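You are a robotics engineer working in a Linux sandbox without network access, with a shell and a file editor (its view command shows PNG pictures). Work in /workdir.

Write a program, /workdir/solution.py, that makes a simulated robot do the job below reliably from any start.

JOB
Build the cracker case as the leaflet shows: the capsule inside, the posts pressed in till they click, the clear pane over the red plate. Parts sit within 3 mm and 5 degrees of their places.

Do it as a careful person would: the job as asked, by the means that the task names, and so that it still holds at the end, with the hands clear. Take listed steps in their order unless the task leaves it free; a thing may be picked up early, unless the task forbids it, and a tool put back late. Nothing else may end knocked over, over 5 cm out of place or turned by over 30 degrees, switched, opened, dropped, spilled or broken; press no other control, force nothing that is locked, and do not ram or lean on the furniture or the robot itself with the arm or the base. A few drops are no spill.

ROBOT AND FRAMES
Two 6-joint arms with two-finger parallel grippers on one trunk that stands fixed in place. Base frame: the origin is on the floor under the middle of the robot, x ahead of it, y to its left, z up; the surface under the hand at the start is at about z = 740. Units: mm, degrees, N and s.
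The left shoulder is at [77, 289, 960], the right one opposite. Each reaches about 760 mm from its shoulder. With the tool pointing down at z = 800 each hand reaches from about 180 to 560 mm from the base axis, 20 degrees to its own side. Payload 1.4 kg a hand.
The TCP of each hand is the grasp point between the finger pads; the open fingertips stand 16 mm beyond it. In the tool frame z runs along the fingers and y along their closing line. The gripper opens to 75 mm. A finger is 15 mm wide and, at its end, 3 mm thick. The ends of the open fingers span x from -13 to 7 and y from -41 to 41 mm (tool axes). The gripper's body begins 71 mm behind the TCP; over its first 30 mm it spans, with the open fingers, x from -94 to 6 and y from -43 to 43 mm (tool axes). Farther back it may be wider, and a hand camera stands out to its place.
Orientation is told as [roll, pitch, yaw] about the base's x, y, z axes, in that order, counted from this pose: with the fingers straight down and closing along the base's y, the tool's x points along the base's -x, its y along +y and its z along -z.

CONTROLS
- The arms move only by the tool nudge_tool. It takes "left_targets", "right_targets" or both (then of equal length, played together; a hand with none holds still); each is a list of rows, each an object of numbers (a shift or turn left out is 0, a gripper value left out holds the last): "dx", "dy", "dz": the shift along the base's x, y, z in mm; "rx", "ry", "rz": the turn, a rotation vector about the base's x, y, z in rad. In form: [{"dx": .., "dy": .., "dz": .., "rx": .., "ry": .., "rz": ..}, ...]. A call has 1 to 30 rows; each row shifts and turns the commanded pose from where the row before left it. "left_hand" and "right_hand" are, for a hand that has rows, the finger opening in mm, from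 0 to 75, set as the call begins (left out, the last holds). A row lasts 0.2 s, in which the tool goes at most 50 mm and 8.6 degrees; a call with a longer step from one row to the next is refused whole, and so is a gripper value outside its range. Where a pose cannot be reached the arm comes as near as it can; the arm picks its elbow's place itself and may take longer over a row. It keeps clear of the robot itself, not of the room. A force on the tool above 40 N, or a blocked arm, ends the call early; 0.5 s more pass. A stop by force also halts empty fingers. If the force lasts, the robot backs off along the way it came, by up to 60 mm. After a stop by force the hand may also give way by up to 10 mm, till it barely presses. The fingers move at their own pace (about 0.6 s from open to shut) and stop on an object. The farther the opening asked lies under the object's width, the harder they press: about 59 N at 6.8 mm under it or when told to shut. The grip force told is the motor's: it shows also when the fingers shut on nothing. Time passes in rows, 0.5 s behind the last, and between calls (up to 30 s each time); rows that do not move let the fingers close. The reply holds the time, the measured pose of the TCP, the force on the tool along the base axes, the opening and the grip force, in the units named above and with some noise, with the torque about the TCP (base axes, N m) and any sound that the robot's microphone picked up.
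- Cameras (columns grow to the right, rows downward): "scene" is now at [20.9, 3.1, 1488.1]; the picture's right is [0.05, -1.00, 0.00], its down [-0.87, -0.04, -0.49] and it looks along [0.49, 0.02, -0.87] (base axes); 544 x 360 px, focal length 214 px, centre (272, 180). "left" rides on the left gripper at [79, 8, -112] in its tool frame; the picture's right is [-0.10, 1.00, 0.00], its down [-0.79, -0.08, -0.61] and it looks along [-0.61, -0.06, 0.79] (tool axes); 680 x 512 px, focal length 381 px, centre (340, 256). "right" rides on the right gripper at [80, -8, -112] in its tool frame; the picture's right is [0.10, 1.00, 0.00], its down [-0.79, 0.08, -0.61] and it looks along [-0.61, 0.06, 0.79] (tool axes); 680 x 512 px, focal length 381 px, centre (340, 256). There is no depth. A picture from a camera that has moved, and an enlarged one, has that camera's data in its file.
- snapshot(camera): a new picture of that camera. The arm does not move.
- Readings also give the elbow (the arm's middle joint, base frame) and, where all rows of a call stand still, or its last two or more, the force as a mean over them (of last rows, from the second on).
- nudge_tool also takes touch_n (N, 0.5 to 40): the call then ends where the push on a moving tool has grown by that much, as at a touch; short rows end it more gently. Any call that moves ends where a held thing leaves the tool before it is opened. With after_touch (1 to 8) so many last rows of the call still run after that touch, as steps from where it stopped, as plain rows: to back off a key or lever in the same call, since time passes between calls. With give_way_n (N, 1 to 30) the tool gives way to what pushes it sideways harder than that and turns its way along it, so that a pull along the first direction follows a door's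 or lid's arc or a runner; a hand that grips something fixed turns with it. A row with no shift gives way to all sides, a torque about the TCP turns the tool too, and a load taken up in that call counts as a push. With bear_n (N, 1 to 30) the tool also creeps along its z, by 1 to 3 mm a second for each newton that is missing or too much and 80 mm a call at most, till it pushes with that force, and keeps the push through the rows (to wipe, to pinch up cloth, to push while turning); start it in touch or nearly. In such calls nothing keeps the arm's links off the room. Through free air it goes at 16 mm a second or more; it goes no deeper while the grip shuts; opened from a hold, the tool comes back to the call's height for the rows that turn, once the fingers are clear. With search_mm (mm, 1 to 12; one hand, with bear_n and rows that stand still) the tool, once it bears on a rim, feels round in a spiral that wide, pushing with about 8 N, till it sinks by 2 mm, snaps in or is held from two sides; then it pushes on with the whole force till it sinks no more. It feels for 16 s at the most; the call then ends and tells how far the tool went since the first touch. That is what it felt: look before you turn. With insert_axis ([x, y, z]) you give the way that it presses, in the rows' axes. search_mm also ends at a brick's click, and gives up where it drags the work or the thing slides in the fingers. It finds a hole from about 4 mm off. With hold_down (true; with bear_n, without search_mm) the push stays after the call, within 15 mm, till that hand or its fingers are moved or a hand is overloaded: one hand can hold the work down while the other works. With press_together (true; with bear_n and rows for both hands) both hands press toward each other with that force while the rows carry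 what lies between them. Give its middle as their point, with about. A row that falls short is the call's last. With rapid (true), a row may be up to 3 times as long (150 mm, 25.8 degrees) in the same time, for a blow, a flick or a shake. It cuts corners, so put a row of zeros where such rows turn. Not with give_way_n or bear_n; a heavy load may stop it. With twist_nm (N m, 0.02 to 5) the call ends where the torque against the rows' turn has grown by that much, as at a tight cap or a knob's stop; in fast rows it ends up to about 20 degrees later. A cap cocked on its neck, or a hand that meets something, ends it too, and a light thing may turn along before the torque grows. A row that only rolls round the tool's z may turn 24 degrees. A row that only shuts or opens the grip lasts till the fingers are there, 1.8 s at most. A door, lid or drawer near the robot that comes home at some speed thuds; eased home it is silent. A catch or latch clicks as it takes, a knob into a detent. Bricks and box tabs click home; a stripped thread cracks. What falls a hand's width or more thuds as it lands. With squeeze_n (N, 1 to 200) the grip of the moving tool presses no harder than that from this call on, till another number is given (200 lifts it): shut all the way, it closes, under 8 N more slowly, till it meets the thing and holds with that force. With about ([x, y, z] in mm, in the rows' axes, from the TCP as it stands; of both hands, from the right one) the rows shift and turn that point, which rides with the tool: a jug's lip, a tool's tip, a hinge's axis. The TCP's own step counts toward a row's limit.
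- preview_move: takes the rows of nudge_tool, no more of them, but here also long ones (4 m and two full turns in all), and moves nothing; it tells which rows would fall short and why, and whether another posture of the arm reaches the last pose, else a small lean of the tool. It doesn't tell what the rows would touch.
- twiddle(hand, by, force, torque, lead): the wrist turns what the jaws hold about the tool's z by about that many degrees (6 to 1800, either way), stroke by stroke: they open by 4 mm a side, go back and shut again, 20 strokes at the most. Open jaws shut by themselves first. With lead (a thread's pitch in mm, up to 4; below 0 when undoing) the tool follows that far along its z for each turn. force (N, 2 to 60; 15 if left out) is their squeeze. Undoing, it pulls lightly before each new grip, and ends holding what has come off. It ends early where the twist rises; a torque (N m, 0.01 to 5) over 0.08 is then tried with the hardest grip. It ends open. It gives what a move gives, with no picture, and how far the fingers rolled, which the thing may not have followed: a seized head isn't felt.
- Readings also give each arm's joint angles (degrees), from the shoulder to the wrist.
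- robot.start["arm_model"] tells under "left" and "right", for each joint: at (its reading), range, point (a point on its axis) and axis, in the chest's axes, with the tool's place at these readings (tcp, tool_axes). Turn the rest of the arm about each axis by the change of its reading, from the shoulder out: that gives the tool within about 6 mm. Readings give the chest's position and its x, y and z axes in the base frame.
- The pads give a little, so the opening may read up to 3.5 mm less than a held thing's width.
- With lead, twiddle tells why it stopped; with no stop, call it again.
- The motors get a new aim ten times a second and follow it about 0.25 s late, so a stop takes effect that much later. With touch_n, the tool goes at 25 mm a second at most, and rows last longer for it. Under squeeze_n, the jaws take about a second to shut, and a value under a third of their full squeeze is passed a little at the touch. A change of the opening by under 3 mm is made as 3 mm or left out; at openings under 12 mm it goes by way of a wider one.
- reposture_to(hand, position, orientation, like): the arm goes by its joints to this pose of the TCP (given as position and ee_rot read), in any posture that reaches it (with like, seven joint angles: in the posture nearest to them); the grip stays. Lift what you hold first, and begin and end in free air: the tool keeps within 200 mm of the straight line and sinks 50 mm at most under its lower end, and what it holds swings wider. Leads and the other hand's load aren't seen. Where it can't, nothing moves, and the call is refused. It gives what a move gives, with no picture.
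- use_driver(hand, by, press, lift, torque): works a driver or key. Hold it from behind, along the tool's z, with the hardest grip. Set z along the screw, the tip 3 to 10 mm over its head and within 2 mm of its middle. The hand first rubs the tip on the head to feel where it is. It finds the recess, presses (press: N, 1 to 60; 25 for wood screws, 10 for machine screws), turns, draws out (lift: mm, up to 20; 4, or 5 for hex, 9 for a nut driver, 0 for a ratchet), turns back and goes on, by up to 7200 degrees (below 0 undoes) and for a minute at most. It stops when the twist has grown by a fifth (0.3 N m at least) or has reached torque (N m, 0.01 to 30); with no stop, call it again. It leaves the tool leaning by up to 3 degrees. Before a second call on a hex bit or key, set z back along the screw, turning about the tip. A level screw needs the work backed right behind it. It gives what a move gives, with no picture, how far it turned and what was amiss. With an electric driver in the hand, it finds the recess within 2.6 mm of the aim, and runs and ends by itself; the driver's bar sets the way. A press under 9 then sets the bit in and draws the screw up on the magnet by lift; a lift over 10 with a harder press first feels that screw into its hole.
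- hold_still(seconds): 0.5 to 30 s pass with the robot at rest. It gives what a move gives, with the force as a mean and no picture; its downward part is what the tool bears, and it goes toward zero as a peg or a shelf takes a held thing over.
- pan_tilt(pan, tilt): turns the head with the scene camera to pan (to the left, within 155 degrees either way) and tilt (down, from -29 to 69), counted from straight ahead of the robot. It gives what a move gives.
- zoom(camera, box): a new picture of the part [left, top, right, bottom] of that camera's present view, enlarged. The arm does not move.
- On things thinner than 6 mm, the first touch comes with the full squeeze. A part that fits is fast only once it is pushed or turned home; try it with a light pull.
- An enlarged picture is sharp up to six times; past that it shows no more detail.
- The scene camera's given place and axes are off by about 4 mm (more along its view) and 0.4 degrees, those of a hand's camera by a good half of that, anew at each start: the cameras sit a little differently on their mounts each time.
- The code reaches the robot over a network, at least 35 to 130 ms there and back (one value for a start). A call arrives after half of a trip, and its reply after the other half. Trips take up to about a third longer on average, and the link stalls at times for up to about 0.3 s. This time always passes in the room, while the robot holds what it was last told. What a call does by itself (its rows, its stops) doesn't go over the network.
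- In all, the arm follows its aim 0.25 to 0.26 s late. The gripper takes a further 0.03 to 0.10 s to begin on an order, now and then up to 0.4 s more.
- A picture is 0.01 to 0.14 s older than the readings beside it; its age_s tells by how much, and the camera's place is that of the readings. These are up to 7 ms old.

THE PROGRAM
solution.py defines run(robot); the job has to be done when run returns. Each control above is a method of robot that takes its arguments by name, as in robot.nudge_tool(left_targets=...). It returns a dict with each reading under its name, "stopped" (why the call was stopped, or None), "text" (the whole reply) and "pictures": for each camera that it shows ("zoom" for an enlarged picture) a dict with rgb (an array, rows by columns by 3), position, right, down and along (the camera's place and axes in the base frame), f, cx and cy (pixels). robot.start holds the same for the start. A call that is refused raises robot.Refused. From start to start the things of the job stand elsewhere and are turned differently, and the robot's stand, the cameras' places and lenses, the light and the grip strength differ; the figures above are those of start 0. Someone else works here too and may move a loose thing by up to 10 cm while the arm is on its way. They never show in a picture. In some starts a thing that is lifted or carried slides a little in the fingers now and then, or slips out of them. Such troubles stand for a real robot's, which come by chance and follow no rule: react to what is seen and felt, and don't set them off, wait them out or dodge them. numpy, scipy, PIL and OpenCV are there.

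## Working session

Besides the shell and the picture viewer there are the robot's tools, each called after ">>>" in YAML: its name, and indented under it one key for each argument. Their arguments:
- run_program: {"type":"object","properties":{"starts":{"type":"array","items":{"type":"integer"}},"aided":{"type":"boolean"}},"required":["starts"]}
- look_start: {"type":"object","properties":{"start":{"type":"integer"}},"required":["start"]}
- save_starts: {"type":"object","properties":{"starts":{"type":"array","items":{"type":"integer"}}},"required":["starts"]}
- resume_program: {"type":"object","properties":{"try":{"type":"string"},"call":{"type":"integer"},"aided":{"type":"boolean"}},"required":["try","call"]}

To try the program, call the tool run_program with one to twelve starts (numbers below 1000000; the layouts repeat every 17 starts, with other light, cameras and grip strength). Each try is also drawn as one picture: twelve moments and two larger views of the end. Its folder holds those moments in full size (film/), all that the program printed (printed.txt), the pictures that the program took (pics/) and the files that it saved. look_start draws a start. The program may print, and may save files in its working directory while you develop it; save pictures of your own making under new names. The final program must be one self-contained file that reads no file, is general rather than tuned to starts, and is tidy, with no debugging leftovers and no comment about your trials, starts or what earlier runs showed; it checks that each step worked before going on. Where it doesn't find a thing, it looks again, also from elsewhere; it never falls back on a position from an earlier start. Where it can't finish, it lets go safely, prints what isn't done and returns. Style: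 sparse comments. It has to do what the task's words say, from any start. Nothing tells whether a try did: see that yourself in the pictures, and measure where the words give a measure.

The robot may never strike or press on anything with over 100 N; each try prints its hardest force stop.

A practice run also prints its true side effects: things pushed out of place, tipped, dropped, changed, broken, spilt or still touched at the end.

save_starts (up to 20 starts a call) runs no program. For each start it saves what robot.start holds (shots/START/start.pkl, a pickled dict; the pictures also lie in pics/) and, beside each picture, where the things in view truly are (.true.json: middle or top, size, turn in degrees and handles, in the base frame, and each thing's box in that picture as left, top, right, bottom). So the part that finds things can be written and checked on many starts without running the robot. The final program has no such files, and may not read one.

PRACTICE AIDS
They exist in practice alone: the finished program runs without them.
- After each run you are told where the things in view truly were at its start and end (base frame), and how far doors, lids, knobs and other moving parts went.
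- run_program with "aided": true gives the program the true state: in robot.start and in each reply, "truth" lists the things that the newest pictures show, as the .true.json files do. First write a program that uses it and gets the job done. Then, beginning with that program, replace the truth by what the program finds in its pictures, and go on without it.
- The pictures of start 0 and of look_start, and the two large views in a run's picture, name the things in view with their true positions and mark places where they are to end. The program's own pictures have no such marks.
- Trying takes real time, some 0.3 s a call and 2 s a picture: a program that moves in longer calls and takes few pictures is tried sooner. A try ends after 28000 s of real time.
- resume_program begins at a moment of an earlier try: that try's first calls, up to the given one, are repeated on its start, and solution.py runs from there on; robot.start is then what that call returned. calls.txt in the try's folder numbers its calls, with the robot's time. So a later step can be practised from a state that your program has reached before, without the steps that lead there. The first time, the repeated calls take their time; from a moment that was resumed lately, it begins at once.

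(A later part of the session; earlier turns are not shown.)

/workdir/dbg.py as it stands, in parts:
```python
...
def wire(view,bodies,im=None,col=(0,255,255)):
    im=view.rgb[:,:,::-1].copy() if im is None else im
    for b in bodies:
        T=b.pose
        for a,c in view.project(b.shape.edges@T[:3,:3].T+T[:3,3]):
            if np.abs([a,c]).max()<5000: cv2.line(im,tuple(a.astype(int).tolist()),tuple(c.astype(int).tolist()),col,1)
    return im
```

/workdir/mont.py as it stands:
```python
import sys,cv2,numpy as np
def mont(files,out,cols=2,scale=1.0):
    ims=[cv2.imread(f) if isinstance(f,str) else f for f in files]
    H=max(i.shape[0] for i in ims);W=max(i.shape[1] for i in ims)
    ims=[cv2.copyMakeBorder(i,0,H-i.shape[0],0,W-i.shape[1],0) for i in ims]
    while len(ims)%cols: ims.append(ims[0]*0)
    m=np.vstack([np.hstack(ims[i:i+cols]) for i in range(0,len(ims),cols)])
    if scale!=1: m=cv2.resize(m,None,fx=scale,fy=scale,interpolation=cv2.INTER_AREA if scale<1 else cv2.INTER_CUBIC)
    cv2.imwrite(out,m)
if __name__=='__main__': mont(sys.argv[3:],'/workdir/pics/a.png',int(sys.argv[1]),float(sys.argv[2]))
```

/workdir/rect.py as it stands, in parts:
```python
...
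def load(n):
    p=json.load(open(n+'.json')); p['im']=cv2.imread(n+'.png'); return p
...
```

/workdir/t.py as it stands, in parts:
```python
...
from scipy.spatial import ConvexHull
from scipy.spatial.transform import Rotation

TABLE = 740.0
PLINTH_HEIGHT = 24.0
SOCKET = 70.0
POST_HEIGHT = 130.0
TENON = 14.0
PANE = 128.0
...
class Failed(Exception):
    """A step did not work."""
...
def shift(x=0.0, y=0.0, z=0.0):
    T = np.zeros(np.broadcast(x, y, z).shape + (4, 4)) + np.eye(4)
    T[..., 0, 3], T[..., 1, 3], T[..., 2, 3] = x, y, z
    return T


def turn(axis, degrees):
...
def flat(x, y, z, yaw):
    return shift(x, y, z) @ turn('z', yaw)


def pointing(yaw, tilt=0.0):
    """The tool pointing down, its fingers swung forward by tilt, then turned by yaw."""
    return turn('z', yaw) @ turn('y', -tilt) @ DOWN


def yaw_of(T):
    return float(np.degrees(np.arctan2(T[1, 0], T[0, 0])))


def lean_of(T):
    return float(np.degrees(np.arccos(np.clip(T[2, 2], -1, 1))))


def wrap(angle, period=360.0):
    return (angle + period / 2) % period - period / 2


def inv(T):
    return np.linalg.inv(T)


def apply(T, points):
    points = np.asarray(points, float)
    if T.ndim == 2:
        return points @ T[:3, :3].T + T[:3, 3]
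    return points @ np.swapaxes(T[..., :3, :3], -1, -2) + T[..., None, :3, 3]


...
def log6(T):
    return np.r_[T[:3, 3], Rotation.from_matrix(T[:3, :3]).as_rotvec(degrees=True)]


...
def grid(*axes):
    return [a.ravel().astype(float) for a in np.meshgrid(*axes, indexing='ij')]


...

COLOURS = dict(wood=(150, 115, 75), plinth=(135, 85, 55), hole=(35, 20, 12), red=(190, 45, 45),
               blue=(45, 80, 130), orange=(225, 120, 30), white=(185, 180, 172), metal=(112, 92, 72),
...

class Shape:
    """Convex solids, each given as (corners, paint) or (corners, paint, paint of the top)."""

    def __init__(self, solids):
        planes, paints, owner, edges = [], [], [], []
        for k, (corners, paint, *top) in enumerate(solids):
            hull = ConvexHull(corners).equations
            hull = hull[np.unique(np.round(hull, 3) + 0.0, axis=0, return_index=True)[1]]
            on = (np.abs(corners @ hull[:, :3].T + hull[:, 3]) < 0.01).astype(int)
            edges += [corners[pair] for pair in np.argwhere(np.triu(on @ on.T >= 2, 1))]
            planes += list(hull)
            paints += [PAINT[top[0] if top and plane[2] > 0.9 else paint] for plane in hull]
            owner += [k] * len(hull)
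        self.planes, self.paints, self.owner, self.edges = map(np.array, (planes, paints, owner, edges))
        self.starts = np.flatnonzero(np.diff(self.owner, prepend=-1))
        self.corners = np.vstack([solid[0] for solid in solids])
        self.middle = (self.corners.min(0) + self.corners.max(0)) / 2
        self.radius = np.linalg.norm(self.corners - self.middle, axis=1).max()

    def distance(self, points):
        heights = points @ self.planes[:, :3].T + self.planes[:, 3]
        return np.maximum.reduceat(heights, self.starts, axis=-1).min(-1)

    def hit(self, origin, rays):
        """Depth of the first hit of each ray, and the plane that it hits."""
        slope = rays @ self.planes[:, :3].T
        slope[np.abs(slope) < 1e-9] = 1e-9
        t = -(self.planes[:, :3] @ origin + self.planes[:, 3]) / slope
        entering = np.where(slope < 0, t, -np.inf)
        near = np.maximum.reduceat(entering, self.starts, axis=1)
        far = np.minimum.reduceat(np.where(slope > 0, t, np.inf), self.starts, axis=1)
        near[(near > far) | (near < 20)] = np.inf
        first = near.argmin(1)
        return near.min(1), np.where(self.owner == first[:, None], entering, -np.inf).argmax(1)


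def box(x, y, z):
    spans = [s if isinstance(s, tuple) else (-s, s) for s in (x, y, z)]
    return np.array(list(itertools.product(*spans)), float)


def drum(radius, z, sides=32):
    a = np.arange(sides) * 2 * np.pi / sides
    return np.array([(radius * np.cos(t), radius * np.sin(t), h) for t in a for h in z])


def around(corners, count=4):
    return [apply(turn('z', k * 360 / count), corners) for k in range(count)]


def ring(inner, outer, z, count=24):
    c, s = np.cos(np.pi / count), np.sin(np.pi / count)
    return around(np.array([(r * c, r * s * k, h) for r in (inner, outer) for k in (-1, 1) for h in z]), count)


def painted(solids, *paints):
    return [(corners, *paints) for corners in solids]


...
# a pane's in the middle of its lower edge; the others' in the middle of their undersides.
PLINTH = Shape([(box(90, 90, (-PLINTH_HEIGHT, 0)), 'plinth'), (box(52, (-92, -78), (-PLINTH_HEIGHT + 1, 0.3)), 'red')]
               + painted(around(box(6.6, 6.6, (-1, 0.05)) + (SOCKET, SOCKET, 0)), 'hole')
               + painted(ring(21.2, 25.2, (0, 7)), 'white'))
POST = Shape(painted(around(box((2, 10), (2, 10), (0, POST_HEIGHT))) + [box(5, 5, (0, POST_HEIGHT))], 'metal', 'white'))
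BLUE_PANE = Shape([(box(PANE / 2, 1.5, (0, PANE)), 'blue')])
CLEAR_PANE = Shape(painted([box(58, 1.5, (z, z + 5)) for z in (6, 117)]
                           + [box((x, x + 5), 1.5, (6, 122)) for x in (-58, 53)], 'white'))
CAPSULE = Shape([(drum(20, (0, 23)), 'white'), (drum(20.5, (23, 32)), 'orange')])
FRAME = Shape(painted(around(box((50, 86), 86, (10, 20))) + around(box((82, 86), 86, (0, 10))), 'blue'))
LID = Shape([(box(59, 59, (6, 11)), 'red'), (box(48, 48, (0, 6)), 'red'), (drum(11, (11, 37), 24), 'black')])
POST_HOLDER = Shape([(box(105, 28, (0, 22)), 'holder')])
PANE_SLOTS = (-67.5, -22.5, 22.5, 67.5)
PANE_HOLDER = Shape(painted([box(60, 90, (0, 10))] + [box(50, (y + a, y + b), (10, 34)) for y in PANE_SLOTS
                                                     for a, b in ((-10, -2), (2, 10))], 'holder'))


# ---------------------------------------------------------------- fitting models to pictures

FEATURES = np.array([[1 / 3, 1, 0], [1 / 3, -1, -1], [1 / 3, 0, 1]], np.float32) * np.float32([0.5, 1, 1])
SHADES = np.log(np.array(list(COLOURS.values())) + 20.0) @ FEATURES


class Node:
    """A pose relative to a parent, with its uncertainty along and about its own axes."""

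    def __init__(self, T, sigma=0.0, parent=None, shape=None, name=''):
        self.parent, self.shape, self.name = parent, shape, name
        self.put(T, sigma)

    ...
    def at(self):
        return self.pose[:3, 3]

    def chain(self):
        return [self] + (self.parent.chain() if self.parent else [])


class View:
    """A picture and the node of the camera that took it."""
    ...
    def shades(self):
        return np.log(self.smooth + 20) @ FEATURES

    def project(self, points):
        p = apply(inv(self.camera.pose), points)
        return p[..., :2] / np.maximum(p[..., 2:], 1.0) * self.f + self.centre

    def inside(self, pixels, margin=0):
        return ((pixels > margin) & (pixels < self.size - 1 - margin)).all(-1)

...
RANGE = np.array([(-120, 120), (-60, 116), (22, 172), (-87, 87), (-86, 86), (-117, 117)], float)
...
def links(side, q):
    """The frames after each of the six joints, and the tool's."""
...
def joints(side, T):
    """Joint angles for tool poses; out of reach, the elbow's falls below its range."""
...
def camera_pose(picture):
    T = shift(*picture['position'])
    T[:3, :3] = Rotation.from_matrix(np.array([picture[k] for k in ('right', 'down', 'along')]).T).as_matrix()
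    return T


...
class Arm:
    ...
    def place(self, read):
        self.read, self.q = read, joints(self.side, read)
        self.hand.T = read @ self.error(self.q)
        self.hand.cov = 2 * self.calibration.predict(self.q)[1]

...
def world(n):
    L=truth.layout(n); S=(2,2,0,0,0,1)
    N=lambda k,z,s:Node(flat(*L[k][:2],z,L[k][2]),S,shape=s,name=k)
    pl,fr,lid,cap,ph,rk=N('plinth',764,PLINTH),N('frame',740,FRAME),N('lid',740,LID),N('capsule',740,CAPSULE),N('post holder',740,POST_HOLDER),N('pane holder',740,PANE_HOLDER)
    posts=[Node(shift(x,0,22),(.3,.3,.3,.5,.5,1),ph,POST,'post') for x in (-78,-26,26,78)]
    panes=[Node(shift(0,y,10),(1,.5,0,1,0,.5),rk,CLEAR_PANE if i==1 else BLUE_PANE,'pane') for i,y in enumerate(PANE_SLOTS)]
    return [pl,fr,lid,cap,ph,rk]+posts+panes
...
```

```bash
cd /workdir && python3 - <<'E'
s=open('src/a_geometry.py').read()
a=s.index("COLOURS = dict"); b=s.index("class Shape:")
s=s[:a]+'''# Shades against the table's: logarithms of brightness, of red over green and of blue over green.
COLOURS = dict(wood=(0, 0, 0), plinth=(-0.04, 0.11, 0), hole=(-0.55, 0.03, 0.1), red=(-0.09, 0.8, 0.16),
               blue=(-0.1, -0.5, 0.57), orange=(0.06, 0.3, -0.33), white=(0.22, -0.16, 0.21),
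               metal=(-0.1, -0.03, 0.05), holder=(-0.07, 0, -0.05), black=(-0.27, -0.12, 0.23), robot=(-0.3, -0.15, 0.25))
SPREADS = dict(wood=(0.16, 0.055, 0.1), plinth=(0.2, 0.06, 0.1), red=(0.35, 0.33, 0.3), blue=(0.4, 0.27, 0.25),
               orange=(0.25, 0.15, 0.27), white=(0.2, 0.085, 0.11))
PAINT = {name: i for i, name in enumerate(COLOURS)}


'''+s[b:]
s=s.replace('''    """Convex solids, each given as (corners, paint) or (corners, paint, paint of the top)."""

    def __init__(self, solids):
''','''    """Convex solids, each given as (corners, paint) or (corners, paint, paint of the top).

    bounds are boxes that hold the solids. marks are (points, paint, weight): where that paint shows,
    or with a weight below zero, where it doesn't.
    """

    def __init__(self, solids, bounds=None, marks=()):
        self.marks = marks
        self.bounds = np.array([(c.min(0), c.max(0)) for c in bounds or [solid[0] for solid in solids]])
''')
a=s.index("    def distance(self, points):"); b=s.index("    def hit(")
s=s[:a]+s[b:]
s=s.replace('''def painted(''','''def square(half, z, count=4):
    return np.vstack(around(np.c_[np.full(count, half), np.linspace(-half, half, count, False), np.full(count, z)]))


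def spots(x, y, z):
    return np.array(grid(x, y, z)).T


def painted(''')
a=s.index("PLINTH = Shape(")
s=s[:a]+'''PLINTH = Shape([(box(90, 90, (-PLINTH_HEIGHT, 0)), 'plinth'), (box(52, (-92, -78), (-PLINTH_HEIGHT + 1, 0.3)), 'red')]
               + painted(around(box(6.6, 6.6, (-1, 0.05)) + (SOCKET, SOCKET, 0)), 'hole')
               + painted(ring(21.2, 25.2, (3, 7)), 'white'),
               [box(90, (-92, 90), (-PLINTH_HEIGHT, 0)), box(22, 22, (0, 7))],
               [(np.vstack([square(83, 0, 5), square(45, 0, 2)]), 'plinth', 1), (square(100, 0, 5), 'plinth', -1),
                (drum(23.2, [7], 12), 'white', 0.7), (drum(32, [7], 12), 'white', -0.7),
                (spots(range(-40, 41, 20), -85, 0), 'red', 0.7), (spots(range(-40, 41, 20), -70, 0), 'red', -0.7)])
POST = Shape(painted(around(box((2, 10), (2, 10), (0, POST_HEIGHT))) + [box(5, 5, (0, POST_HEIGHT))], 'metal', 'white')
             + [(box(6, 6, (-TENON, 0)), 'metal')], [box(10, 10, (0, POST_HEIGHT)), box(6, 6, (-TENON, 0))],
             [(square(5, POST_HEIGHT, 1), 'white', 1), (square(17, POST_HEIGHT, 2), 'white', -1)])
BLUE_PANE = Shape([(box(PANE / 2, 1.5, (0, PANE)), 'blue')], None,
                  [(spots((-57, -20, 20, 57), 0, (95, 120)), 'blue', 1), (spots((-73, 73), 0, (120, 138)), 'blue', -0.7)])
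CLEAR_PANE = Shape(painted([box(58, 1.5, (z, z + 5)) for z in (6, 117)]
                           + [box((x, x + 5), 1.5, (6, 122)) for x in (-58, 53)], 'white'), [box(PANE / 2, 1.5, (0, PANE))],
                   [(spots((-50, -20, 20, 50), 0, 120), 'white', 1), (spots((-50, -20, 20, 50), 0, 120), 'blue', -1)])
CAPSULE = Shape([(drum(20, (0, 23)), 'white'), (drum(20.5, (23, 32)), 'orange')], [box(19, 19, (0, 32))],
                [(drum(17, [32], 8), 'orange', 1), (drum(31, [32], 8), 'orange', -1)])
FRAME = Shape(painted(around(box((50, 86), 86, (10, 20))) + around(box((82, 86), 86, (0, 10))), 'blue'),
              around(box((50, 86), 86, (0, 20))),
              [(np.vstack([square(57, 20), square(80, 20)]), 'blue', 1), (np.vstack([square(36, 20), square(100, 20)]), 'blue', -1)])
LID = Shape([(box(59, 59, (6, 11)), 'red'), (box(48, 48, (0, 6)), 'red'), (drum(11, (11, 37), 24), 'black')],
            [box(59, 59, (0, 11)), box(10, 10, (11, 37))], [(square(53, 11), 'red', 1), (square(68, 11), 'red', -1)])
POST_HOLDER = Shape([(box(105, 28, (0, 22)), 'holder')])
PANE_SLOTS = (-67.5, -22.5, 22.5, 67.5)
PANE_HOLDER = Shape(painted([box(60, 90, (0, 10))] + [box(50, (y + a, y + b), (10, 34)) for y in PANE_SLOTS
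                                                     for a, b in ((-10, -2), (2, 10))], 'holder'),
                    [box(60, 90, (0, 10)), box(50, 77.5, (10, 34))])
'''
open('src/a_geometry.py','w').write(s)
s=open('src/b_vision.py').read()
s=s.replace("SHADES = np.log(np.array(list(COLOURS.values())) + 20.0) @ FEATURES","SHADES = np.array(list(COLOURS.values()))")
open('src/b_vision.py','w').write(s)
E
cat > src/d_find.py <<'E'


# ---------------------------------------------------------------- finding things on the table

class Chart:
    """A view of the whole table, as maps of its paints on level planes."""

    CELL = 3.0
    X, Y = np.arange(60, 960, CELL), np.arange(-640, 680, CELL)

    def __init__(self, view):
        self.view, self.maps = view, {}
        middle = view.project(spots(range(320, 660, 8), range(-300, 300, 8), TABLE))
        column, row = middle[view.inside(middle)].astype(int).T
        self.shades = view.shades - np.median(view.shades[row, column], axis=0)

    def level(self, image, z):
        pixels = self.view.project(spots(self.X, self.Y, z)).reshape(len(self.X), len(self.Y), 2)
        return cv2.remap(image, pixels.astype(np.float32), None, cv2.INTER_LINEAR)

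    def map(self, paint, z):
        if (paint, z) not in self.maps:
            off = (((self.shades - COLOURS[paint]) / SPREADS[paint]) ** 2).sum(-1)
            self.maps[paint, z] = self.level((1 / (1 + off ** 2)).astype(np.float32), z)
        return self.maps[paint, z]

    def search(self, base, bodies, near=None, reach=np.inf):
        """The pose of base in which the marks of the bodies that go with it match best, and how well."""
        marks = [(apply(inv(base.pose) @ body.pose, points), paint, weight / len(points))
                 for body in bodies for points, paint, weight in body.shape.marks]
        full = sum(weight * len(points) for points, _, weight in marks if weight > 0)
        pad, z = 45, base.at[2]
        X, Y = self.X[pad:-pad], self.Y[pad:-pad]
        away = 0 if near is None else np.hypot(X[:, None] - near[0], Y - near[1]) > reach
        best = -np.inf, base.pose
        for yaw in range(0, 360, 5):
            score = np.zeros((len(X), len(Y)), np.float32)
            for points, paint, weight in marks:
                for x, y, height in apply(turn('z', yaw), points):
                    i, j = (pad + int(np.clip(round(v / self.CELL), -pad, pad)) for v in (x, y))
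                    score += np.float32(weight / full) * self.map(paint, round(z + height))[i:i + len(X), j:j + len(Y)]
            score = cv2.blur(score, (2, 2)) - 9 * away
            i, j = np.unravel_index(score.argmax(), score.shape)
            if score[i, j] > best[0]:
                best = float(score[i, j]), flat(X[i] - self.CELL / 2, Y[j] - self.CELL / 2, z, yaw)
        return best

    def front_edge(self):
        """The x of the table's near edge."""
        middle = np.abs(self.Y + 100) < 220
        wood = np.median(self.map('wood', TABLE)[:, middle], axis=1)
        light = np.median(self.level(self.shades[..., 0].copy(), TABLE)[:, middle], axis=1)
        rows = np.flatnonzero((self.X > 150) & (self.X < 400))
        steps = [(light[i:i + 2].mean() - light[i - 2:i].mean()) * wood[i:i + 10].mean() for i in rows]
        return self.X[rows[np.argmax(steps)]]

    def papers(self):
        """Boxes (pose, half sizes) round the leaflets that stand at the back and the card that lies flat."""
        white = cv2.morphologyEx((self.map('white', TABLE) > 0.3).astype(np.uint8), cv2.MORPH_OPEN, np.ones((3, 3)))
        white = cv2.morphologyEx(white, cv2.MORPH_CLOSE, np.ones((5, 5)))
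        white = cv2.morphologyEx(white, cv2.MORPH_OPEN, np.ones((5, 5)))
        count, labels = cv2.connectedComponents(white)
        boxes = []
        for k in range(1, count):
            i, j = np.nonzero(labels == k)
            x, y = self.X[i], self.Y[j]
            if len(i) < 1200:
                continue
            if np.median(x) < 620:
                boxes.append((shift((x.min() + x.max()) / 2, (y.min() + y.max()) / 2, TABLE), (np.ptp(x) / 2, np.ptp(y) / 2, 2)))
                continue
            feet = np.array([(x[j == c].min(), self.Y[c]) for c in np.unique(j)])
            yaw = max(range(-20, 21), key=lambda a: np.histogram(feet @ turn('z', a)[:2, 0], np.arange(300, 1100, 6))[0].max())
            along, across = (feet @ turn('z', yaw)[:2, :2]).T
            counts, bins = np.histogram(along, np.arange(300, 1100, 6))
            foot = bins[counts.argmax()]
            across = across[np.abs(along - foot) < 60]
            pose = turn('z', yaw) @ shift(foot, (across.min() + across.max()) / 2, TABLE) @ turn('y', 8) @ shift(100)
            boxes.append((pose, (100, np.ptp(across) / 2 + 10, 280)))
        return boxes
E
cat > tb2.py <<'E'
if __name__=='__main__':
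  ims=[]
  for n in (17,19,20,21,27,33):
    P=pickle.load(open(f'runs/010_start{n}/survey.pkl','rb')); things=world(n)
    cam=Node(camera_pose(P[1]),(4,.4)); V=[View(p,cam) for p in P]
    C=Chart(V[0]); t=time.time(); s=''
    for b in things[:6]:
        sc,T=C.search(b,[x for x in things if b in x.chain()])
        s+=' %s %.2f %s'%(b.name[:6],sc,np.round(log6(inv(b.pose)@T)[[0,1,5]]).astype(int))
    print(n,s,'%.1fs'%(time.time()-t),C.front_edge())
    B=[Node(T,shape=Shape([(box(*map(float,h)),'white')])) for T,h in C.papers()]
    ims.append(dbg.wire(V[0],B))
  mont(ims,'pics/a.png',3)
E
sed -n "1,/^if __name__/p" tb.py | head -n -1 > tw.py; cat src/[a-d]_*.py tw.py tb2.py > t.py && python3 t.py
```

```text
17  plinth 0.65 [-1  2  1] frame 0.93 [ -1   8 -89] lid 0.91 [ 4 -4  2] capsul 0.80 [  0   1 -74] post h 0.89 [  1   1 178] pane h 0.83 [1 0 0] 0.8s 255.0
19  plinth 0.74 [ 2  0 -2] frame 0.96 [   0   -3 -180] lid 0.81 [   0    1 -174] capsul 0.92 [  1   0 -82] post h 0.89 [ -2   2 178] pane h 0.87 [1 0 0] 0.8s 303.0
20  plinth 0.54 [ 1 -2  4] frame 0.89 [  2   6 -89] lid 0.75 [-3  2 -3] capsul 0.78 [ -4  -4 -56] post h 0.90 [   3    3 -179] pane h 0.78 [-1  5  3] 0.8s 255.0
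21  plinth 0.62 [-5  1 -2] frame 0.94 [ -3  -1 178] lid 0.88 [  -2   -5 -178] capsul 0.87 [-2  1 95] post h 0.83 [-8 -2  0] pane h 0.74 [-8 -1  3] 0.8s 252.0
27  plinth 0.70 [ 3 -1 -4] frame 0.96 [ -5  -2 -92] lid 0.93 [ -7  -2 -91] capsul 0.89 [   0    2 -178] post h 0.74 [ -1  -2 178] pane h 0.64 [-2 -2 -1] 0.8s 303.0
33  plinth 0.55 [ 1 -4  2] frame 0.93 [  -3    1 -178] lid 0.82 [-5 -2 90] capsul 0.53 [  -1    0 -178] post h 0.87 [ -4   1 179] pane h 0.80 [-3  2  1] 0.8s 204.0
```

View /workdir/pics/a.png

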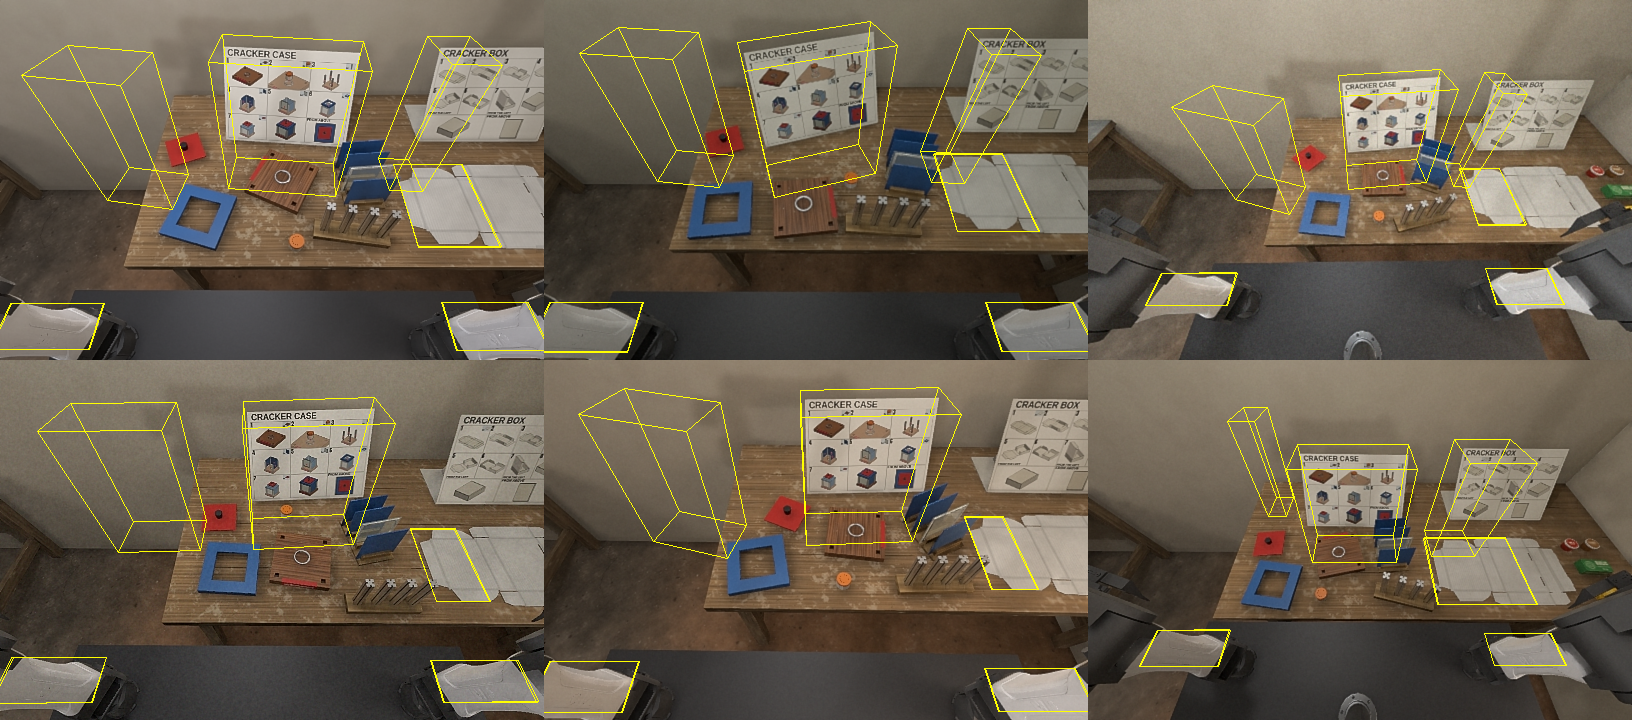

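```bash
cd /workdir && python3 - <<'E'
s=open('src/d_find.py').read()
s=s.replace('''            if len(i) < 1200:
                continue''','''            if len(i) < 1200 or np.median(x) < 250:
                continue''')
s=s.replace('''            yaw = max(range(-20, 21)''','''            before = self.map('wood', TABLE)[[i[j == c].min() - 6 for c in np.unique(j)], np.unique(j)]
            if np.mean(before > 0.4) < 0.5:
                continue
            yaw = max(range(-20, 21)''')
open('src/d_find.py','w').write(s)
E
cat > src/e_plan.py <<'E'


# ---------------------------------------------------------------- planning

STAND = shift(-20, 0, 846), (180, 400, 47)
TABLE_TOP = shift(500, 0, TABLE - 200), (2000, 2000, 200)


@functools.cache
def hand_balls(opening, side):
    """Balls (x, y, z, radius) that fill a gripper, in its tool frame."""
    balls = [(x, s * (opening / 2 + r), z, r) for s in (-1, 1) for z, r, back, count in
             ((14.5, 1.5, -8, 3), (5, 2.5, -17, 4), (-5, 3.3, -26, 4), (-14, 4, -33, 5), (-28, 9, -43, 4), (-44, 14, -54, 3))
             for x in np.linspace(back, 7 - r, count)]
    balls += [(x, y, -70, 21) for x in (-74, -43, -12) for y in (-32, 0, 32)]
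    balls += [(-44, 0, -110, 36), (-44, 0, -166, 42), (20, 8 * side, -123, 12), (50, 8 * side, -123, 12), (86, 8 * side, -121, 21)]
    return np.array(balls, float)


@functools.cache
def outline(shape):
    """Balls without size along the edges of a shape's bounds."""
    points = []
    for low, high in shape.bounds:
        corners = np.array(list(itertools.product(*zip(low, high))))
        for a, b in itertools.combinations(corners, 2):
            if (a != b).sum() == 1:
                points += list(np.linspace(a, b, int(np.abs(a - b).max() / 16) + 2))
    points = np.array(points)
    points = points[np.unique(np.round(points / 6), axis=0, return_index=True)[1]]
    return np.c_[points, np.zeros(len(points))]


def carried(T, balls):
    points = apply(T, balls[:, :3])
    return np.concatenate([points, np.broadcast_to(balls[:, 3:], points.shape[:-1] + (1,))], -1)


def arm_balls(side, q, opening, load=()):
    """Balls that fill an arm; load lists (pose in the hand, shape) of what it holds."""
    frames = links(side, q)
    upper = np.array([(0, 0, z, 48) for z in (130, 200, 264)], float)
    fore = np.array([(x, 0, 60, 46) for x in (10, 70, 130, 190, 245)], float)
    return np.concatenate([carried(frames[1], upper), carried(frames[2], fore), carried(frames[6], hand_balls(opening, side))]
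                          + [carried(frames[6] @ T, outline(shape)) for T, shape in load], -2)


class Obstacles:
    """Boxes, given as (pose, half sizes), and balls."""

    def __init__(self, boxes, balls=()):
        self.boxes = [(inv(T).astype(np.float32), np.float32(half)) for T, half in boxes]
        self.balls = np.array([b for b in balls if b[3] > 8 or b[3] < 2], np.float32).reshape(-1, 4)

    def clearance(self, balls, enough=40.0):
        """The least gap of each set of balls (..., n, 4)."""
        points, radii = balls[..., :3].reshape(-1, 3).astype(np.float32), balls[..., 3].ravel()
        gap = np.full(len(points), enough)
        for T, half in self.boxes:
            centre, extent = -T[:3, 3] @ T[:3, :3], half @ np.abs(T[:3, :3]) + enough
            near = np.flatnonzero(points[:, 2] - radii < centre[2] + extent[2])
            near = near[(np.abs(points[near, :2] - centre[:2]) < extent[:2] + radii[near, None]).all(1)]
            d = np.abs(points[near] @ T[:3, :3].T + T[:3, 3]) - half
            d = np.linalg.norm(np.maximum(d, 0), axis=1) + np.minimum(d.max(1), 0)
            gap[near] = np.minimum(gap[near], d - radii[near])
        if len(self.balls):
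            low, high = self.balls[:, :3].min(0) - 150, self.balls[:, :3].max(0) + 150
            near = np.flatnonzero(((points > low) & (points < high)).all(1))
            d = (cdist(points[near], self.balls[:, :3]) - self.balls[:, 3]).min(1, initial=1e3) - radii[near]
            gap[near] = np.minimum(gap[near], d - 15)
        return gap.reshape(balls.shape[:-1]).min(-1)


def boxes_of(body, pose=None):
    pose = body.pose if pose is None else pose
    return [(pose @ shift(*(low + high) / 2), (high - low) / 2) for low, high in body.shape.bounds]


def strain(q):
    """Grows toward the joints' limits, and is infinite near and past them."""
    room = np.minimum(q - RANGE[:, 0], RANGE[:, 1] - q)
    return np.where(room.min(-1) > 4, 3 * np.exp(-np.maximum(room, 0) / 9).sum(-1), np.inf)


def crowding(gap, least=2.0):
    return np.where(gap > least, 3 * np.exp(-np.maximum(gap, 0) / 7), np.inf)


def raised(pose, height):
    return shift(z=height) @ pose


def find_route(start, goal, clearance):
    """Joint angles to pass on the way from start to goal, with as much room as can be had."""
    rng = np.random.default_rng(1)
    ends = clearance(np.array([start, goal]))

    def judge(vias):
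        path = np.concatenate([np.broadcast_to(start, (len(vias), 1, 6)), vias, np.broadcast_to(goal, (len(vias), 1, 6))], 1)
        steps = np.diff(path, axis=1)
        q = (path[:, :-1, None] + steps[:, :, None] * np.linspace(0, 1, count)[:, None]).reshape(len(vias), -1, 6)
        to_ends = np.abs(q[:, :, None] - (start, goal)).max(-1)
        wanted = np.minimum((np.minimum(ends, 28) + 1.2 * to_ends).min(-1), 28)
        gap = clearance(q)
        short = np.maximum(wanted - gap, 0)
        safe = (gap > np.minimum(0.6 * wanted, wanted - 2)).all(1)
        return np.linalg.norm(steps, axis=2).sum(1) + (short ** 2).mean(1) * 6 + short.max(1) * 6 + 300 * ~safe, short.max(1), safe

    count = int(np.abs(goal - start).max() / 8) + 6
    best = np.linspace(start, goal, 5)[None, 1:-1]
    cost, short, safe = (a[0] for a in judge(best))
    for attempt, spread in enumerate((0, 14, 10, 7, 5, 3, 2) * 4):
        if short < 3 or (safe and attempt and attempt % 7 == 0):
            break
        if spread:
            tries = best + rng.normal(size=(24, 3, 6)) * spread * (rng.random((24, 3, 1)) < 0.6) * rng.random((24, 1, 1))
        else:
            shares = np.sort(rng.random((48, 3, 1)), 1) ** (2, 1, 0.5) @ np.eye(3)[..., :1] if False else np.sort(rng.random((48, 3, 1)), 1)
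            shares[:24, 0], shares[12:36, 2] = 0, 1
            back, fold = rng.random((48, 1, 1)) * 45 * rng.uniform(0.5, 1, (48, 3, 1)), rng.uniform(-0.4, 1.1, (48, 1, 1))
            tries = start + shares * (goal - start) + back * (np.array([0, -1, 0, 1, 0, 0]) + fold * (0, 0, 1, -1, 0, 0))
            tries += rng.normal(size=tries.shape) * attempt * 0.7
        tries = np.clip(tries, RANGE[:, 0] + 2, RANGE[:, 1] - 2)
        costs, shorts, safes = judge(tries)
        k = costs.argmin()
        if costs[k] < cost:
            best, cost, short, safe = tries[k:k + 1], costs[k], shorts[k], safes[k]
    if not safe:
        raise Failed('there is no free way for the arm')
    return np.vstack([best[0], goal])


class Kind:
    """How a kind of part is taken and put in.

    grasps are tool poses in the part's frame, each with its cost; turns are the yaws that leave the
    part the same; lift frees it from where it stands; entry is the height over its place at which it is lined up.
    """

    def __init__(self, grasps, costs, turns, width, opening, lift, entry):
        self.grasps, self.costs, self.turns = grasps, costs, turn('z', np.array(turns, float))
        self.width, self.opening, self.lift, self.entry = width, opening, lift, entry


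def kinds():
    quarters = range(0, 360, 90)
    yaw, tilt = grid(range(0, 360, 20), range(0, 60, 10))
    capsule = Kind(shift(z=29) @ pointing(yaw, tilt), (tilt / 35) ** 2, range(0, 360, 20), 41, 64, 30, 17)
    yaw, tilt = grid(quarters, range(-4, 50, 8))
    post = Kind(shift(z=POST_HEIGHT - 12) @ pointing(yaw, tilt), ((tilt - 12) / 20) ** 2, quarters, 20, 42, 32, TENON + 10)
    yaw, tilt, x = grid((0, 180), range(-24, 60, 8), (0, -14, -28))
    pane = Kind(turn('z', yaw) @ shift(x, 0, PANE - 8) @ pointing(0, tilt), (tilt / 30) ** 2 + (x / 25) ** 2,
                (0, 180), 3, 24, 36, POST_HEIGHT + 10)
    yaw, tilt, x, y = grid(quarters, range(0, 50, 10), (0, -20), (-68, 68))
    frame = Kind(turn('z', yaw) @ shift(x, y, 23) @ pointing(0, tilt), (tilt / 30) ** 2 + (x / 25) ** 2, quarters, 36, 60, 30, 20)
    yaw, tilt = grid(range(0, 360, 15), range(0, 64, 8))
    lid = Kind(shift(z=32) @ pointing(yaw, tilt), (tilt / 35) ** 2, quarters, 22, 48, 30, 16)
    return {CAPSULE: capsule, POST: post, BLUE_PANE: pane, CLEAR_PANE: pane, FRAME: frame, LID: lid}


KINDS = kinds()
HOVER = 42.0
CAPSULE_PLACE = shift()
POST_PLACES = [flat(0, 0, 0, yaw) @ shift(SOCKET, SOCKET) for yaw in range(0, 360, 90)]
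PANE_PLACES = [flat(0, 0, 0, yaw) @ shift(0, -SOCKET) for yaw in range(0, 360, 90)]
FRAME_PLACE = shift(z=POST_HEIGHT - 10)
LID_PLACE = shift(z=POST_HEIGHT + 4)


def taking_costs(side, kind, pose):
    """The strain of each grasp on a part at this pose (..., 4, 4)."""
    tool = pose[..., None, :, :] @ kind.grasps
    return kind.costs + 0.5 * (strain(joints(side, tool)) + strain(joints(side, raised(tool, HOVER))))


def putting_costs(side, kind, place, grasps):
    """The strain of each turn and grasp for a place (..., 4, 4)."""
    tool = (place[..., None, :, :] @ kind.turns)[..., None, :, :] @ grasps
    return 0.5 * strain(joints(side, tool)) + strain(joints(side, raised(tool, kind.entry + 12)))
E
python3 - <<'E'
s=open('/workdir/src/e_plan.py').read()
s=s.replace("shares = np.sort(rng.random((48, 3, 1)), 1) ** (2, 1, 0.5) @ np.eye(3)[..., :1] if False else np.sort(rng.random((48, 3, 1)), 1)","shares = np.sort(rng.random((48, 3, 1)), 1)")
open('/workdir/src/e_plan.py','w').write(s)
s=open('/workdir/src/a_geometry.py').read()
s=s.replace("from scipy.spatial.transform","from scipy.spatial.distance import cdist\nfrom scipy.spatial.transform")
open('/workdir/src/a_geometry.py','w').write(s)
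E
cat > tb2.py <<'E'
EDGE=[250,200,300,250,250,200,250,200,250,250,300,200,300,250,250,200,200]
if __name__=='__main__':
  for n in range(17):
    things=world(n); s='%2d'%n
    for b in things:
        if b.shape in KINDS:
            k=KINDS[b.shape]; c=[taking_costs(sd,k,b.pose) for sd in (1,-1)]; sd=int(np.argmin([x.min() for x in c])); 
            s+=' %s %s%.1f(%d)'%(b.name[:3],'LR'[sd],c[sd].min(),180-lean_of(k.grasps[c[sd].argmin()]))
    print(s)
E
cat src/[a-e]_*.py tw.py tb2.py > t.py && python3 t.py
```

```text
 0 fra L0.0(0) lid L1.0(32) cap R0.0(0) pos R0.1(11) pos R0.1(11) pos R0.1(11) pos R0.1(11) pan R0.3(0) pan R0.5(0) pan R1.3(0) pan Linf(24)
 1 fra L0.0(0) lid L0.2(16) cap R0.0(0) pos R0.1(11) pos R0.1(11) pos R0.1(11) pos R0.1(11) pan R0.2(0) pan R0.2(7) pan R0.4(7) pan R0.8(16)
 2 fra L0.0(0) lid L1.5(40) cap R0.3(10) pos R0.1(11) pos R0.1(11) pos R0.0(11) pos R0.0(11) pan R0.4(7) pan R0.8(7) pan R2.7(24) pan Linf(24)
 3 fra L0.0(0) lid L1.0(32) cap R0.0(0) pos R0.0(11) pos R0.0(11) pos R0.0(11) pos R0.0(11) pan R0.4(7) pan R0.9(16) pan R1.6(24) pan Linf(24)
 4 fra L0.0(0) lid L0.9(32) cap R1.5(40) pos R0.1(11) pos R0.1(11) pos R0.1(11) pos R0.1(11) pan R0.3(7) pan R0.7(7) pan R1.3(16) pan Linf(24)
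 5 fra L0.0(0) lid L0.1(7) cap L0.0(0) pos R0.0(11) pos R0.0(11) pos R0.0(11) pos R0.0(11) pan R0.2(7) pan R0.4(7) pan R0.6(16) pan R1.3(24)
 6 fra L0.0(0) lid L0.3(16) cap R0.8(30) pos R0.1(11) pos R0.1(11) pos R0.1(11) pos R0.0(11) pan R0.3(7) pan R0.5(16) pan R1.1(24) pan R2.0(24)
 7 fra L0.0(0) lid L0.6(24) cap R0.0(0) pos R0.1(11) pos R0.1(11) pos R0.1(11) pos R0.1(11) pan R0.2(0) pan R0.2(0) pan R0.4(0) pan R0.8(0)
 8 fra L0.0(0) lid L0.3(16) cap R1.4(40) pos R0.1(11) pos R0.0(11) pos R0.0(11) pos R0.0(11) pan R0.5(0) pan R1.4(0) pan Linf(24) pan Linf(24)
 9 fra L0.0(0) lid L1.3(32) cap L0.8(30) pos R0.1(11) pos R0.1(11) pos R0.1(11) pos R0.1(11) pan R0.2(0) pan R0.4(7) pan R0.8(7) pan R2.7(24)
10 fra L0.0(0) lid L1.2(32) cap R0.0(0) pos R0.0(11) pos R0.0(11) pos R0.0(11) pos R0.1(11) pan R0.5(16) pan R0.8(24) pan R1.5(32) pan R3.0(48)
11 fra L0.0(0) lid L0.3(16) cap R0.8(30) pos R0.1(11) pos R0.1(11) pos R0.1(11) pos R0.1(11) pan R0.2(7) pan R0.3(7) pan R0.5(16) pan R1.1(24)
12 fra L0.0(0) lid L2.1(48) cap R0.0(0) pos R0.0(11) pos R0.0(11) pos R0.0(11) pos R0.1(11) pan R0.3(0) pan R0.6(0) pan R3.4(24) pan Linf(24)
13 fra L0.0(0) lid L0.3(16) cap L0.6(19) pos R0.1(11) pos R0.1(11) pos R0.1(11) pos R0.1(11) pan R0.6(16) pan R1.2(24) pan R2.4(24) pan Linf(24)
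14 fra L0.0(0) lid L0.9(32) cap R0.0(0) pos R0.0(11) pos R0.0(11) pos R0.0(11) pos R0.0(11) pan R0.3(0) pan R0.7(7) pan Linf(24) pan Linf(24)
15 fra L0.0(0) lid L0.2(16) cap L0.0(0) pos R0.1(11) pos R0.1(11) pos R0.1(11) pos R0.1(11) pan R0.2(0) pan R0.2(7) pan R0.4(7) pan R0.8(16)
16 fra L0.0(0) lid L0.1(7) cap L0.0(0) pos R0.1(11) pos R0.1(11) pos R0.1(11) pos R0.1(11) pan R0.2(7) pan R0.4(7) pan R0.8(16) pan R1.6(24)
```

```bash
cd /workdir && python3 - <<'E'
s=open('/workdir/src/e_plan.py').read()
s=s.replace("raised(tool, HOVER)","raised(tool, kind.lift)").replace("HOVER = 42.0\n","")
s=s.replace("41, 64, 30, 17)","41, 66, 36, 17)").replace("20, 42, 32, TENON","20, 44, 44, TENON").replace("36, 60, 30, 20)","36, 62, 36, 20)").replace("22, 48, 30, 16)","22, 50, 38, 16)")
s+='''

def ring_grasps():
    yaw, tilt = grid(range(0, 360, 15), range(0, 32, 8))
    return shift(z=5 * np.sin(np.radians(tilt))) @ pointing(yaw, tilt) @ shift(-2, 0, -16), (tilt / 14) ** 2


def slides(shape, start, goals, obstacles):
    """The least gap that a shape keeps while it slides from start to each goal, beyond its first moves."""
    balls = outline(shape)
    balls = balls[balls[:, 2] == balls[:, 2].min()] + (0, 0, 1, 0)
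    step = inv(start) @ goals
    yaws = np.degrees(np.arctan2(step[:, 1, 0], step[:, 0, 0]))
    gaps = [obstacles.clearance(carried(start @ flat(step[:, 0, 3] * t, step[:, 1, 3] * t, 0, yaws * t), balls))
            for t in np.linspace(0, 1, 7)]
    return np.min(gaps[1:], 0), gaps[-1], gaps[0]


def tall(boxes):
    return Obstacles([(T, (*half[:2], half[2] + 60)) for T, half in boxes])


def rack_place(rack, panes, boxes, edge):
    """Where the pane holder is best drawn to, a little nearer, so that an arm reaches all its panes."""
    pull, yaw = grid(np.linspace(-38, 38, 9), np.linspace(-20, 20, 9))
    goals = rack.pose @ flat(0, pull, 0, yaw)
    cost = 1.2 * (np.abs(pull) + np.abs(yaw) > 0) + np.abs(pull) / 60 + np.abs(yaw) / 20
    for pane in panes:
        best = np.min([taking_costs(side, KINDS[pane.shape], goals @ pane.T).min(-1) for side in (1, -1)], 0)
        cost += np.minimum(best, 30) + np.clip(best - 1.5, 0, 30)
    on_way, _, now = slides(rack.shape, rack.pose, goals, tall(boxes))
    return goals[np.argmin(cost + 100 * ((on_way < np.minimum(now, 8)) | (goals[:, 0, 3] < edge + 110)))]


def work_place(plinth, jobs, boxes, edge):
    """Where the plinth is best slid to. jobs lists (kind, poses of its parts, places on the plinth)."""
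    start = plinth.pose
    x, y, yaw = grid(np.arange(edge + 85, 600, 14), start[1, 3] + np.arange(-196, 197, 14), range(-45, 46, 9))
    goals = np.concatenate([start[None], flat(x, y, start[2, 3], yaw_of(start) + yaw)])
    cost = np.r_[0, 1.5 + np.hypot(x - start[0, 3], y - start[1, 3]) / 150 + np.abs(yaw) / 60]
    keep = (apply(goals, square(78, 0, 1))[..., 0].min(1) > edge) | (cost == 0)
    keep &= tall(boxes).clearance(carried(goals, np.array([(0, 0, 0, 90.0)]))) > 0
    keep[0] = True
    goals, cost = goals[keep], cost[keep]
    on_way, there, now = slides(plinth.shape, start, goals, tall(boxes))
    keep = ((on_way > np.minimum(now - 1, 7)) & (there > 7)) | (cost == 0)
    goals, cost = goals[keep], (cost + crowding(there + 4, -99))[keep]
    grasps, tilts = ring_grasps()
    slide = np.min([(tilts + strain(joints(side, raised(start @ grasps, 30))) + strain(joints(side, goals[:, None] @ grasps))).min(1)
                    for side in (1, -1)], 0)
    cost[1:] += 0.5 * slide[1:]
    for kind, poses, places in jobs:
        pairs = np.full((len(goals), len(poses), len(places)), 30.0)
        for side in (1, -1):
            taking = np.array([taking_costs(side, kind, pose) for pose in poses])
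            use = np.argsort(taking.min(0))[:60]
            use = use[np.isfinite(taking.min(0)[use])]
            for k, place in enumerate(places if len(use) else ()):
                putting = putting_costs(side, kind, goals @ place, kind.grasps[use]).min(1)
                pairs[:, :, k] = np.minimum(pairs[:, :, k], (putting[:, None] + taking[:, use]).min(-1))
        pairs += np.maximum(pairs - 3, 0)
        cost += np.min([pairs[:, range(len(poses)), order].sum(1) for order in itertools.permutations(range(len(places)))], 0)
    return goals[cost.argmin()]
'''
open('/workdir/src/e_plan.py','w').write(s)
E
cat > tb2.py <<'E'
EDGE=[250,200,300,250,250,200,250,200,250,250,300,200,300,250,250,200,200]
if __name__=='__main__':
  for n in range(17):
    things=world(n); pl,fr,lid,cap,ph,rk=things[:6]; posts=things[6:10]; panes=things[10:]; t=time.time()
    B=lambda *ex:[x for b in things if not any(e in b.chain() for e in ex) for x in boxes_of(b)]
    R=rack_place(rk,panes,B(rk,cap,pl,*posts),EDGE[n]); d=log6(inv(rk.T)@R); old=rk.T; rk.T=R
    blue=[panes[0],panes[2],panes[3]]
    jobs=[(KINDS[POST],[p.pose for p in posts],POST_PLACES),(KINDS[BLUE_PANE],[p.pose for p in blue],PANE_PLACES[1:]),(KINDS[CLEAR_PANE],[panes[1].pose],PANE_PLACES[:1]),(KINDS[FRAME],[fr.pose],[FRAME_PLACE]),(KINDS[LID],[lid.pose],[LID_PLACE])]
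    W=work_place(pl,jobs,B(pl,cap)+boxes_of(rk,old),EDGE[n])
    s='%2d rack %3d %3d  pl %s -> %s rot %d %.1fs |'%(n,d[1],d[5],pl.at[:2].astype(int),W[:2,3].astype(int),wrap(yaw_of(W)-yaw_of(pl.T)),time.time()-t)
    for k,poses,places in jobs[1:]:
        for place in places:
            c=[taking_costs(sd,k,poses[-1])+putting_costs(sd,k,W@place,k.grasps).min(0) for sd in (1,-1)]; sd=int(np.argmin([x.min() for x in c])); 
            s+=' %s%.1f(%d)'%('LR'[sd],c[sd].min(),180.1-lean_of(k.grasps[c[sd].argmin()]))
    print(s)
E
cat src/[a-e]_*.py tw.py tb2.py > t.py && python3 t.py
```

```text
 0 rack -38  -9  pl [523 -29] -> [335  -1] rot 27 1.8s | R2.1(24) R2.2(24) R3.3(40) R2.7(40) L0.4(10) L1.0(32)
 1 rack   0   0  pl [479  72] -> [299  16] rot -36 3.4s | R3.4(40) R1.3(24) R1.7(24) R1.6(32) L0.3(10) L0.4(16)
 2 rack -38 -10  pl [428  35] -> [385  21] rot -9 1.4s | R3.2(48) R3.4(48) R2.2(32) R1.5(32) L0.4(10) L1.5(40)
 3 rack -38 -20  pl [533 -97] -> [461 -69] rot -9 0.7s | R4.0(56) R2.7(40) R1.7(32) R1.3(32) R0.6(20) L1.3(32)
 4 rack -38   4  pl [ 446 -100] -> [ 349 -100] rot 0 1.2s | R1.9(32) R2.4(32) R2.2(32) R1.2(24) R0.5(10) L0.9(32)
 5 rack   0   0  pl [458  31] -> [299 -10] rot -18 4.1s | R2.5(40) R1.9(32) R1.7(32) R1.1(24) L0.4(10) L0.4(16)
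 6 rack -28  -4  pl [434 134] -> [349 134] rot 18 1.8s | R2.1(40) R2.0(32) Linf(24) R4.3(56) L0.3(10) L0.4(16)
 7 rack   0   0  pl [ 455 -104] -> [285 -90] rot -9 2.8s | R2.3(24) R2.0(16) R1.9(16) R2.0(24) R0.4(10) L0.7(24)
 8 rack -38 -20  pl [456 -28] -> [335 -70] rot 0 1.9s | R3.9(48) R3.9(48) R3.9(48) R1.9(32) L0.6(20) L0.6(24)
 9 rack -28   0  pl [512 -97] -> [377 -83] rot -18 1.9s | R1.8(24) R3.0(40) R2.5(32) R1.3(24) R0.4(10) L1.4(40)
10 rack -38  15  pl [ 548 -127] -> [399 -99] rot 0 1.4s | R2.8(40) R1.7(32) R1.5(32) R1.0(24) L0.9(20) L1.4(40)
11 rack   0   0  pl [351  47] -> [285  19] rot -9 2.6s | R1.4(24) R1.6(24) R2.0(32) R2.4(40) L0.3(10) L0.5(16)
12 rack  -9  20  pl [543 -52] -> [399 -66] rot 0 2.5s | R2.6(40) R2.4(32) R2.3(32) R2.6(40) L0.7(20) L2.1(48)
13 rack  -9 -20  pl [449  88] -> [335  74] rot 0 0.7s | R2.1(40) R2.9(48) R3.8(48) R1.4(32) L0.3(10) L0.4(16)
14 rack -28  14  pl [475 -38] -> [335 -66] rot 0 1.5s | R2.1(32) R2.8(40) R2.4(32) R1.3(24) L0.6(20) L0.9(32)
15 rack   0   0  pl [478 -36] -> [285 -50] rot 27 2.1s | R2.0(32) R1.4(24) R1.4(24) R1.7(32) L0.4(10) L0.5(16)
16 rack   0   0  pl [451  82] -> [285  54] rot -18 2.6s | L4.5(56) R2.2(32) R2.8(32) R1.6(32) L0.3(10) L0.3(16)
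```

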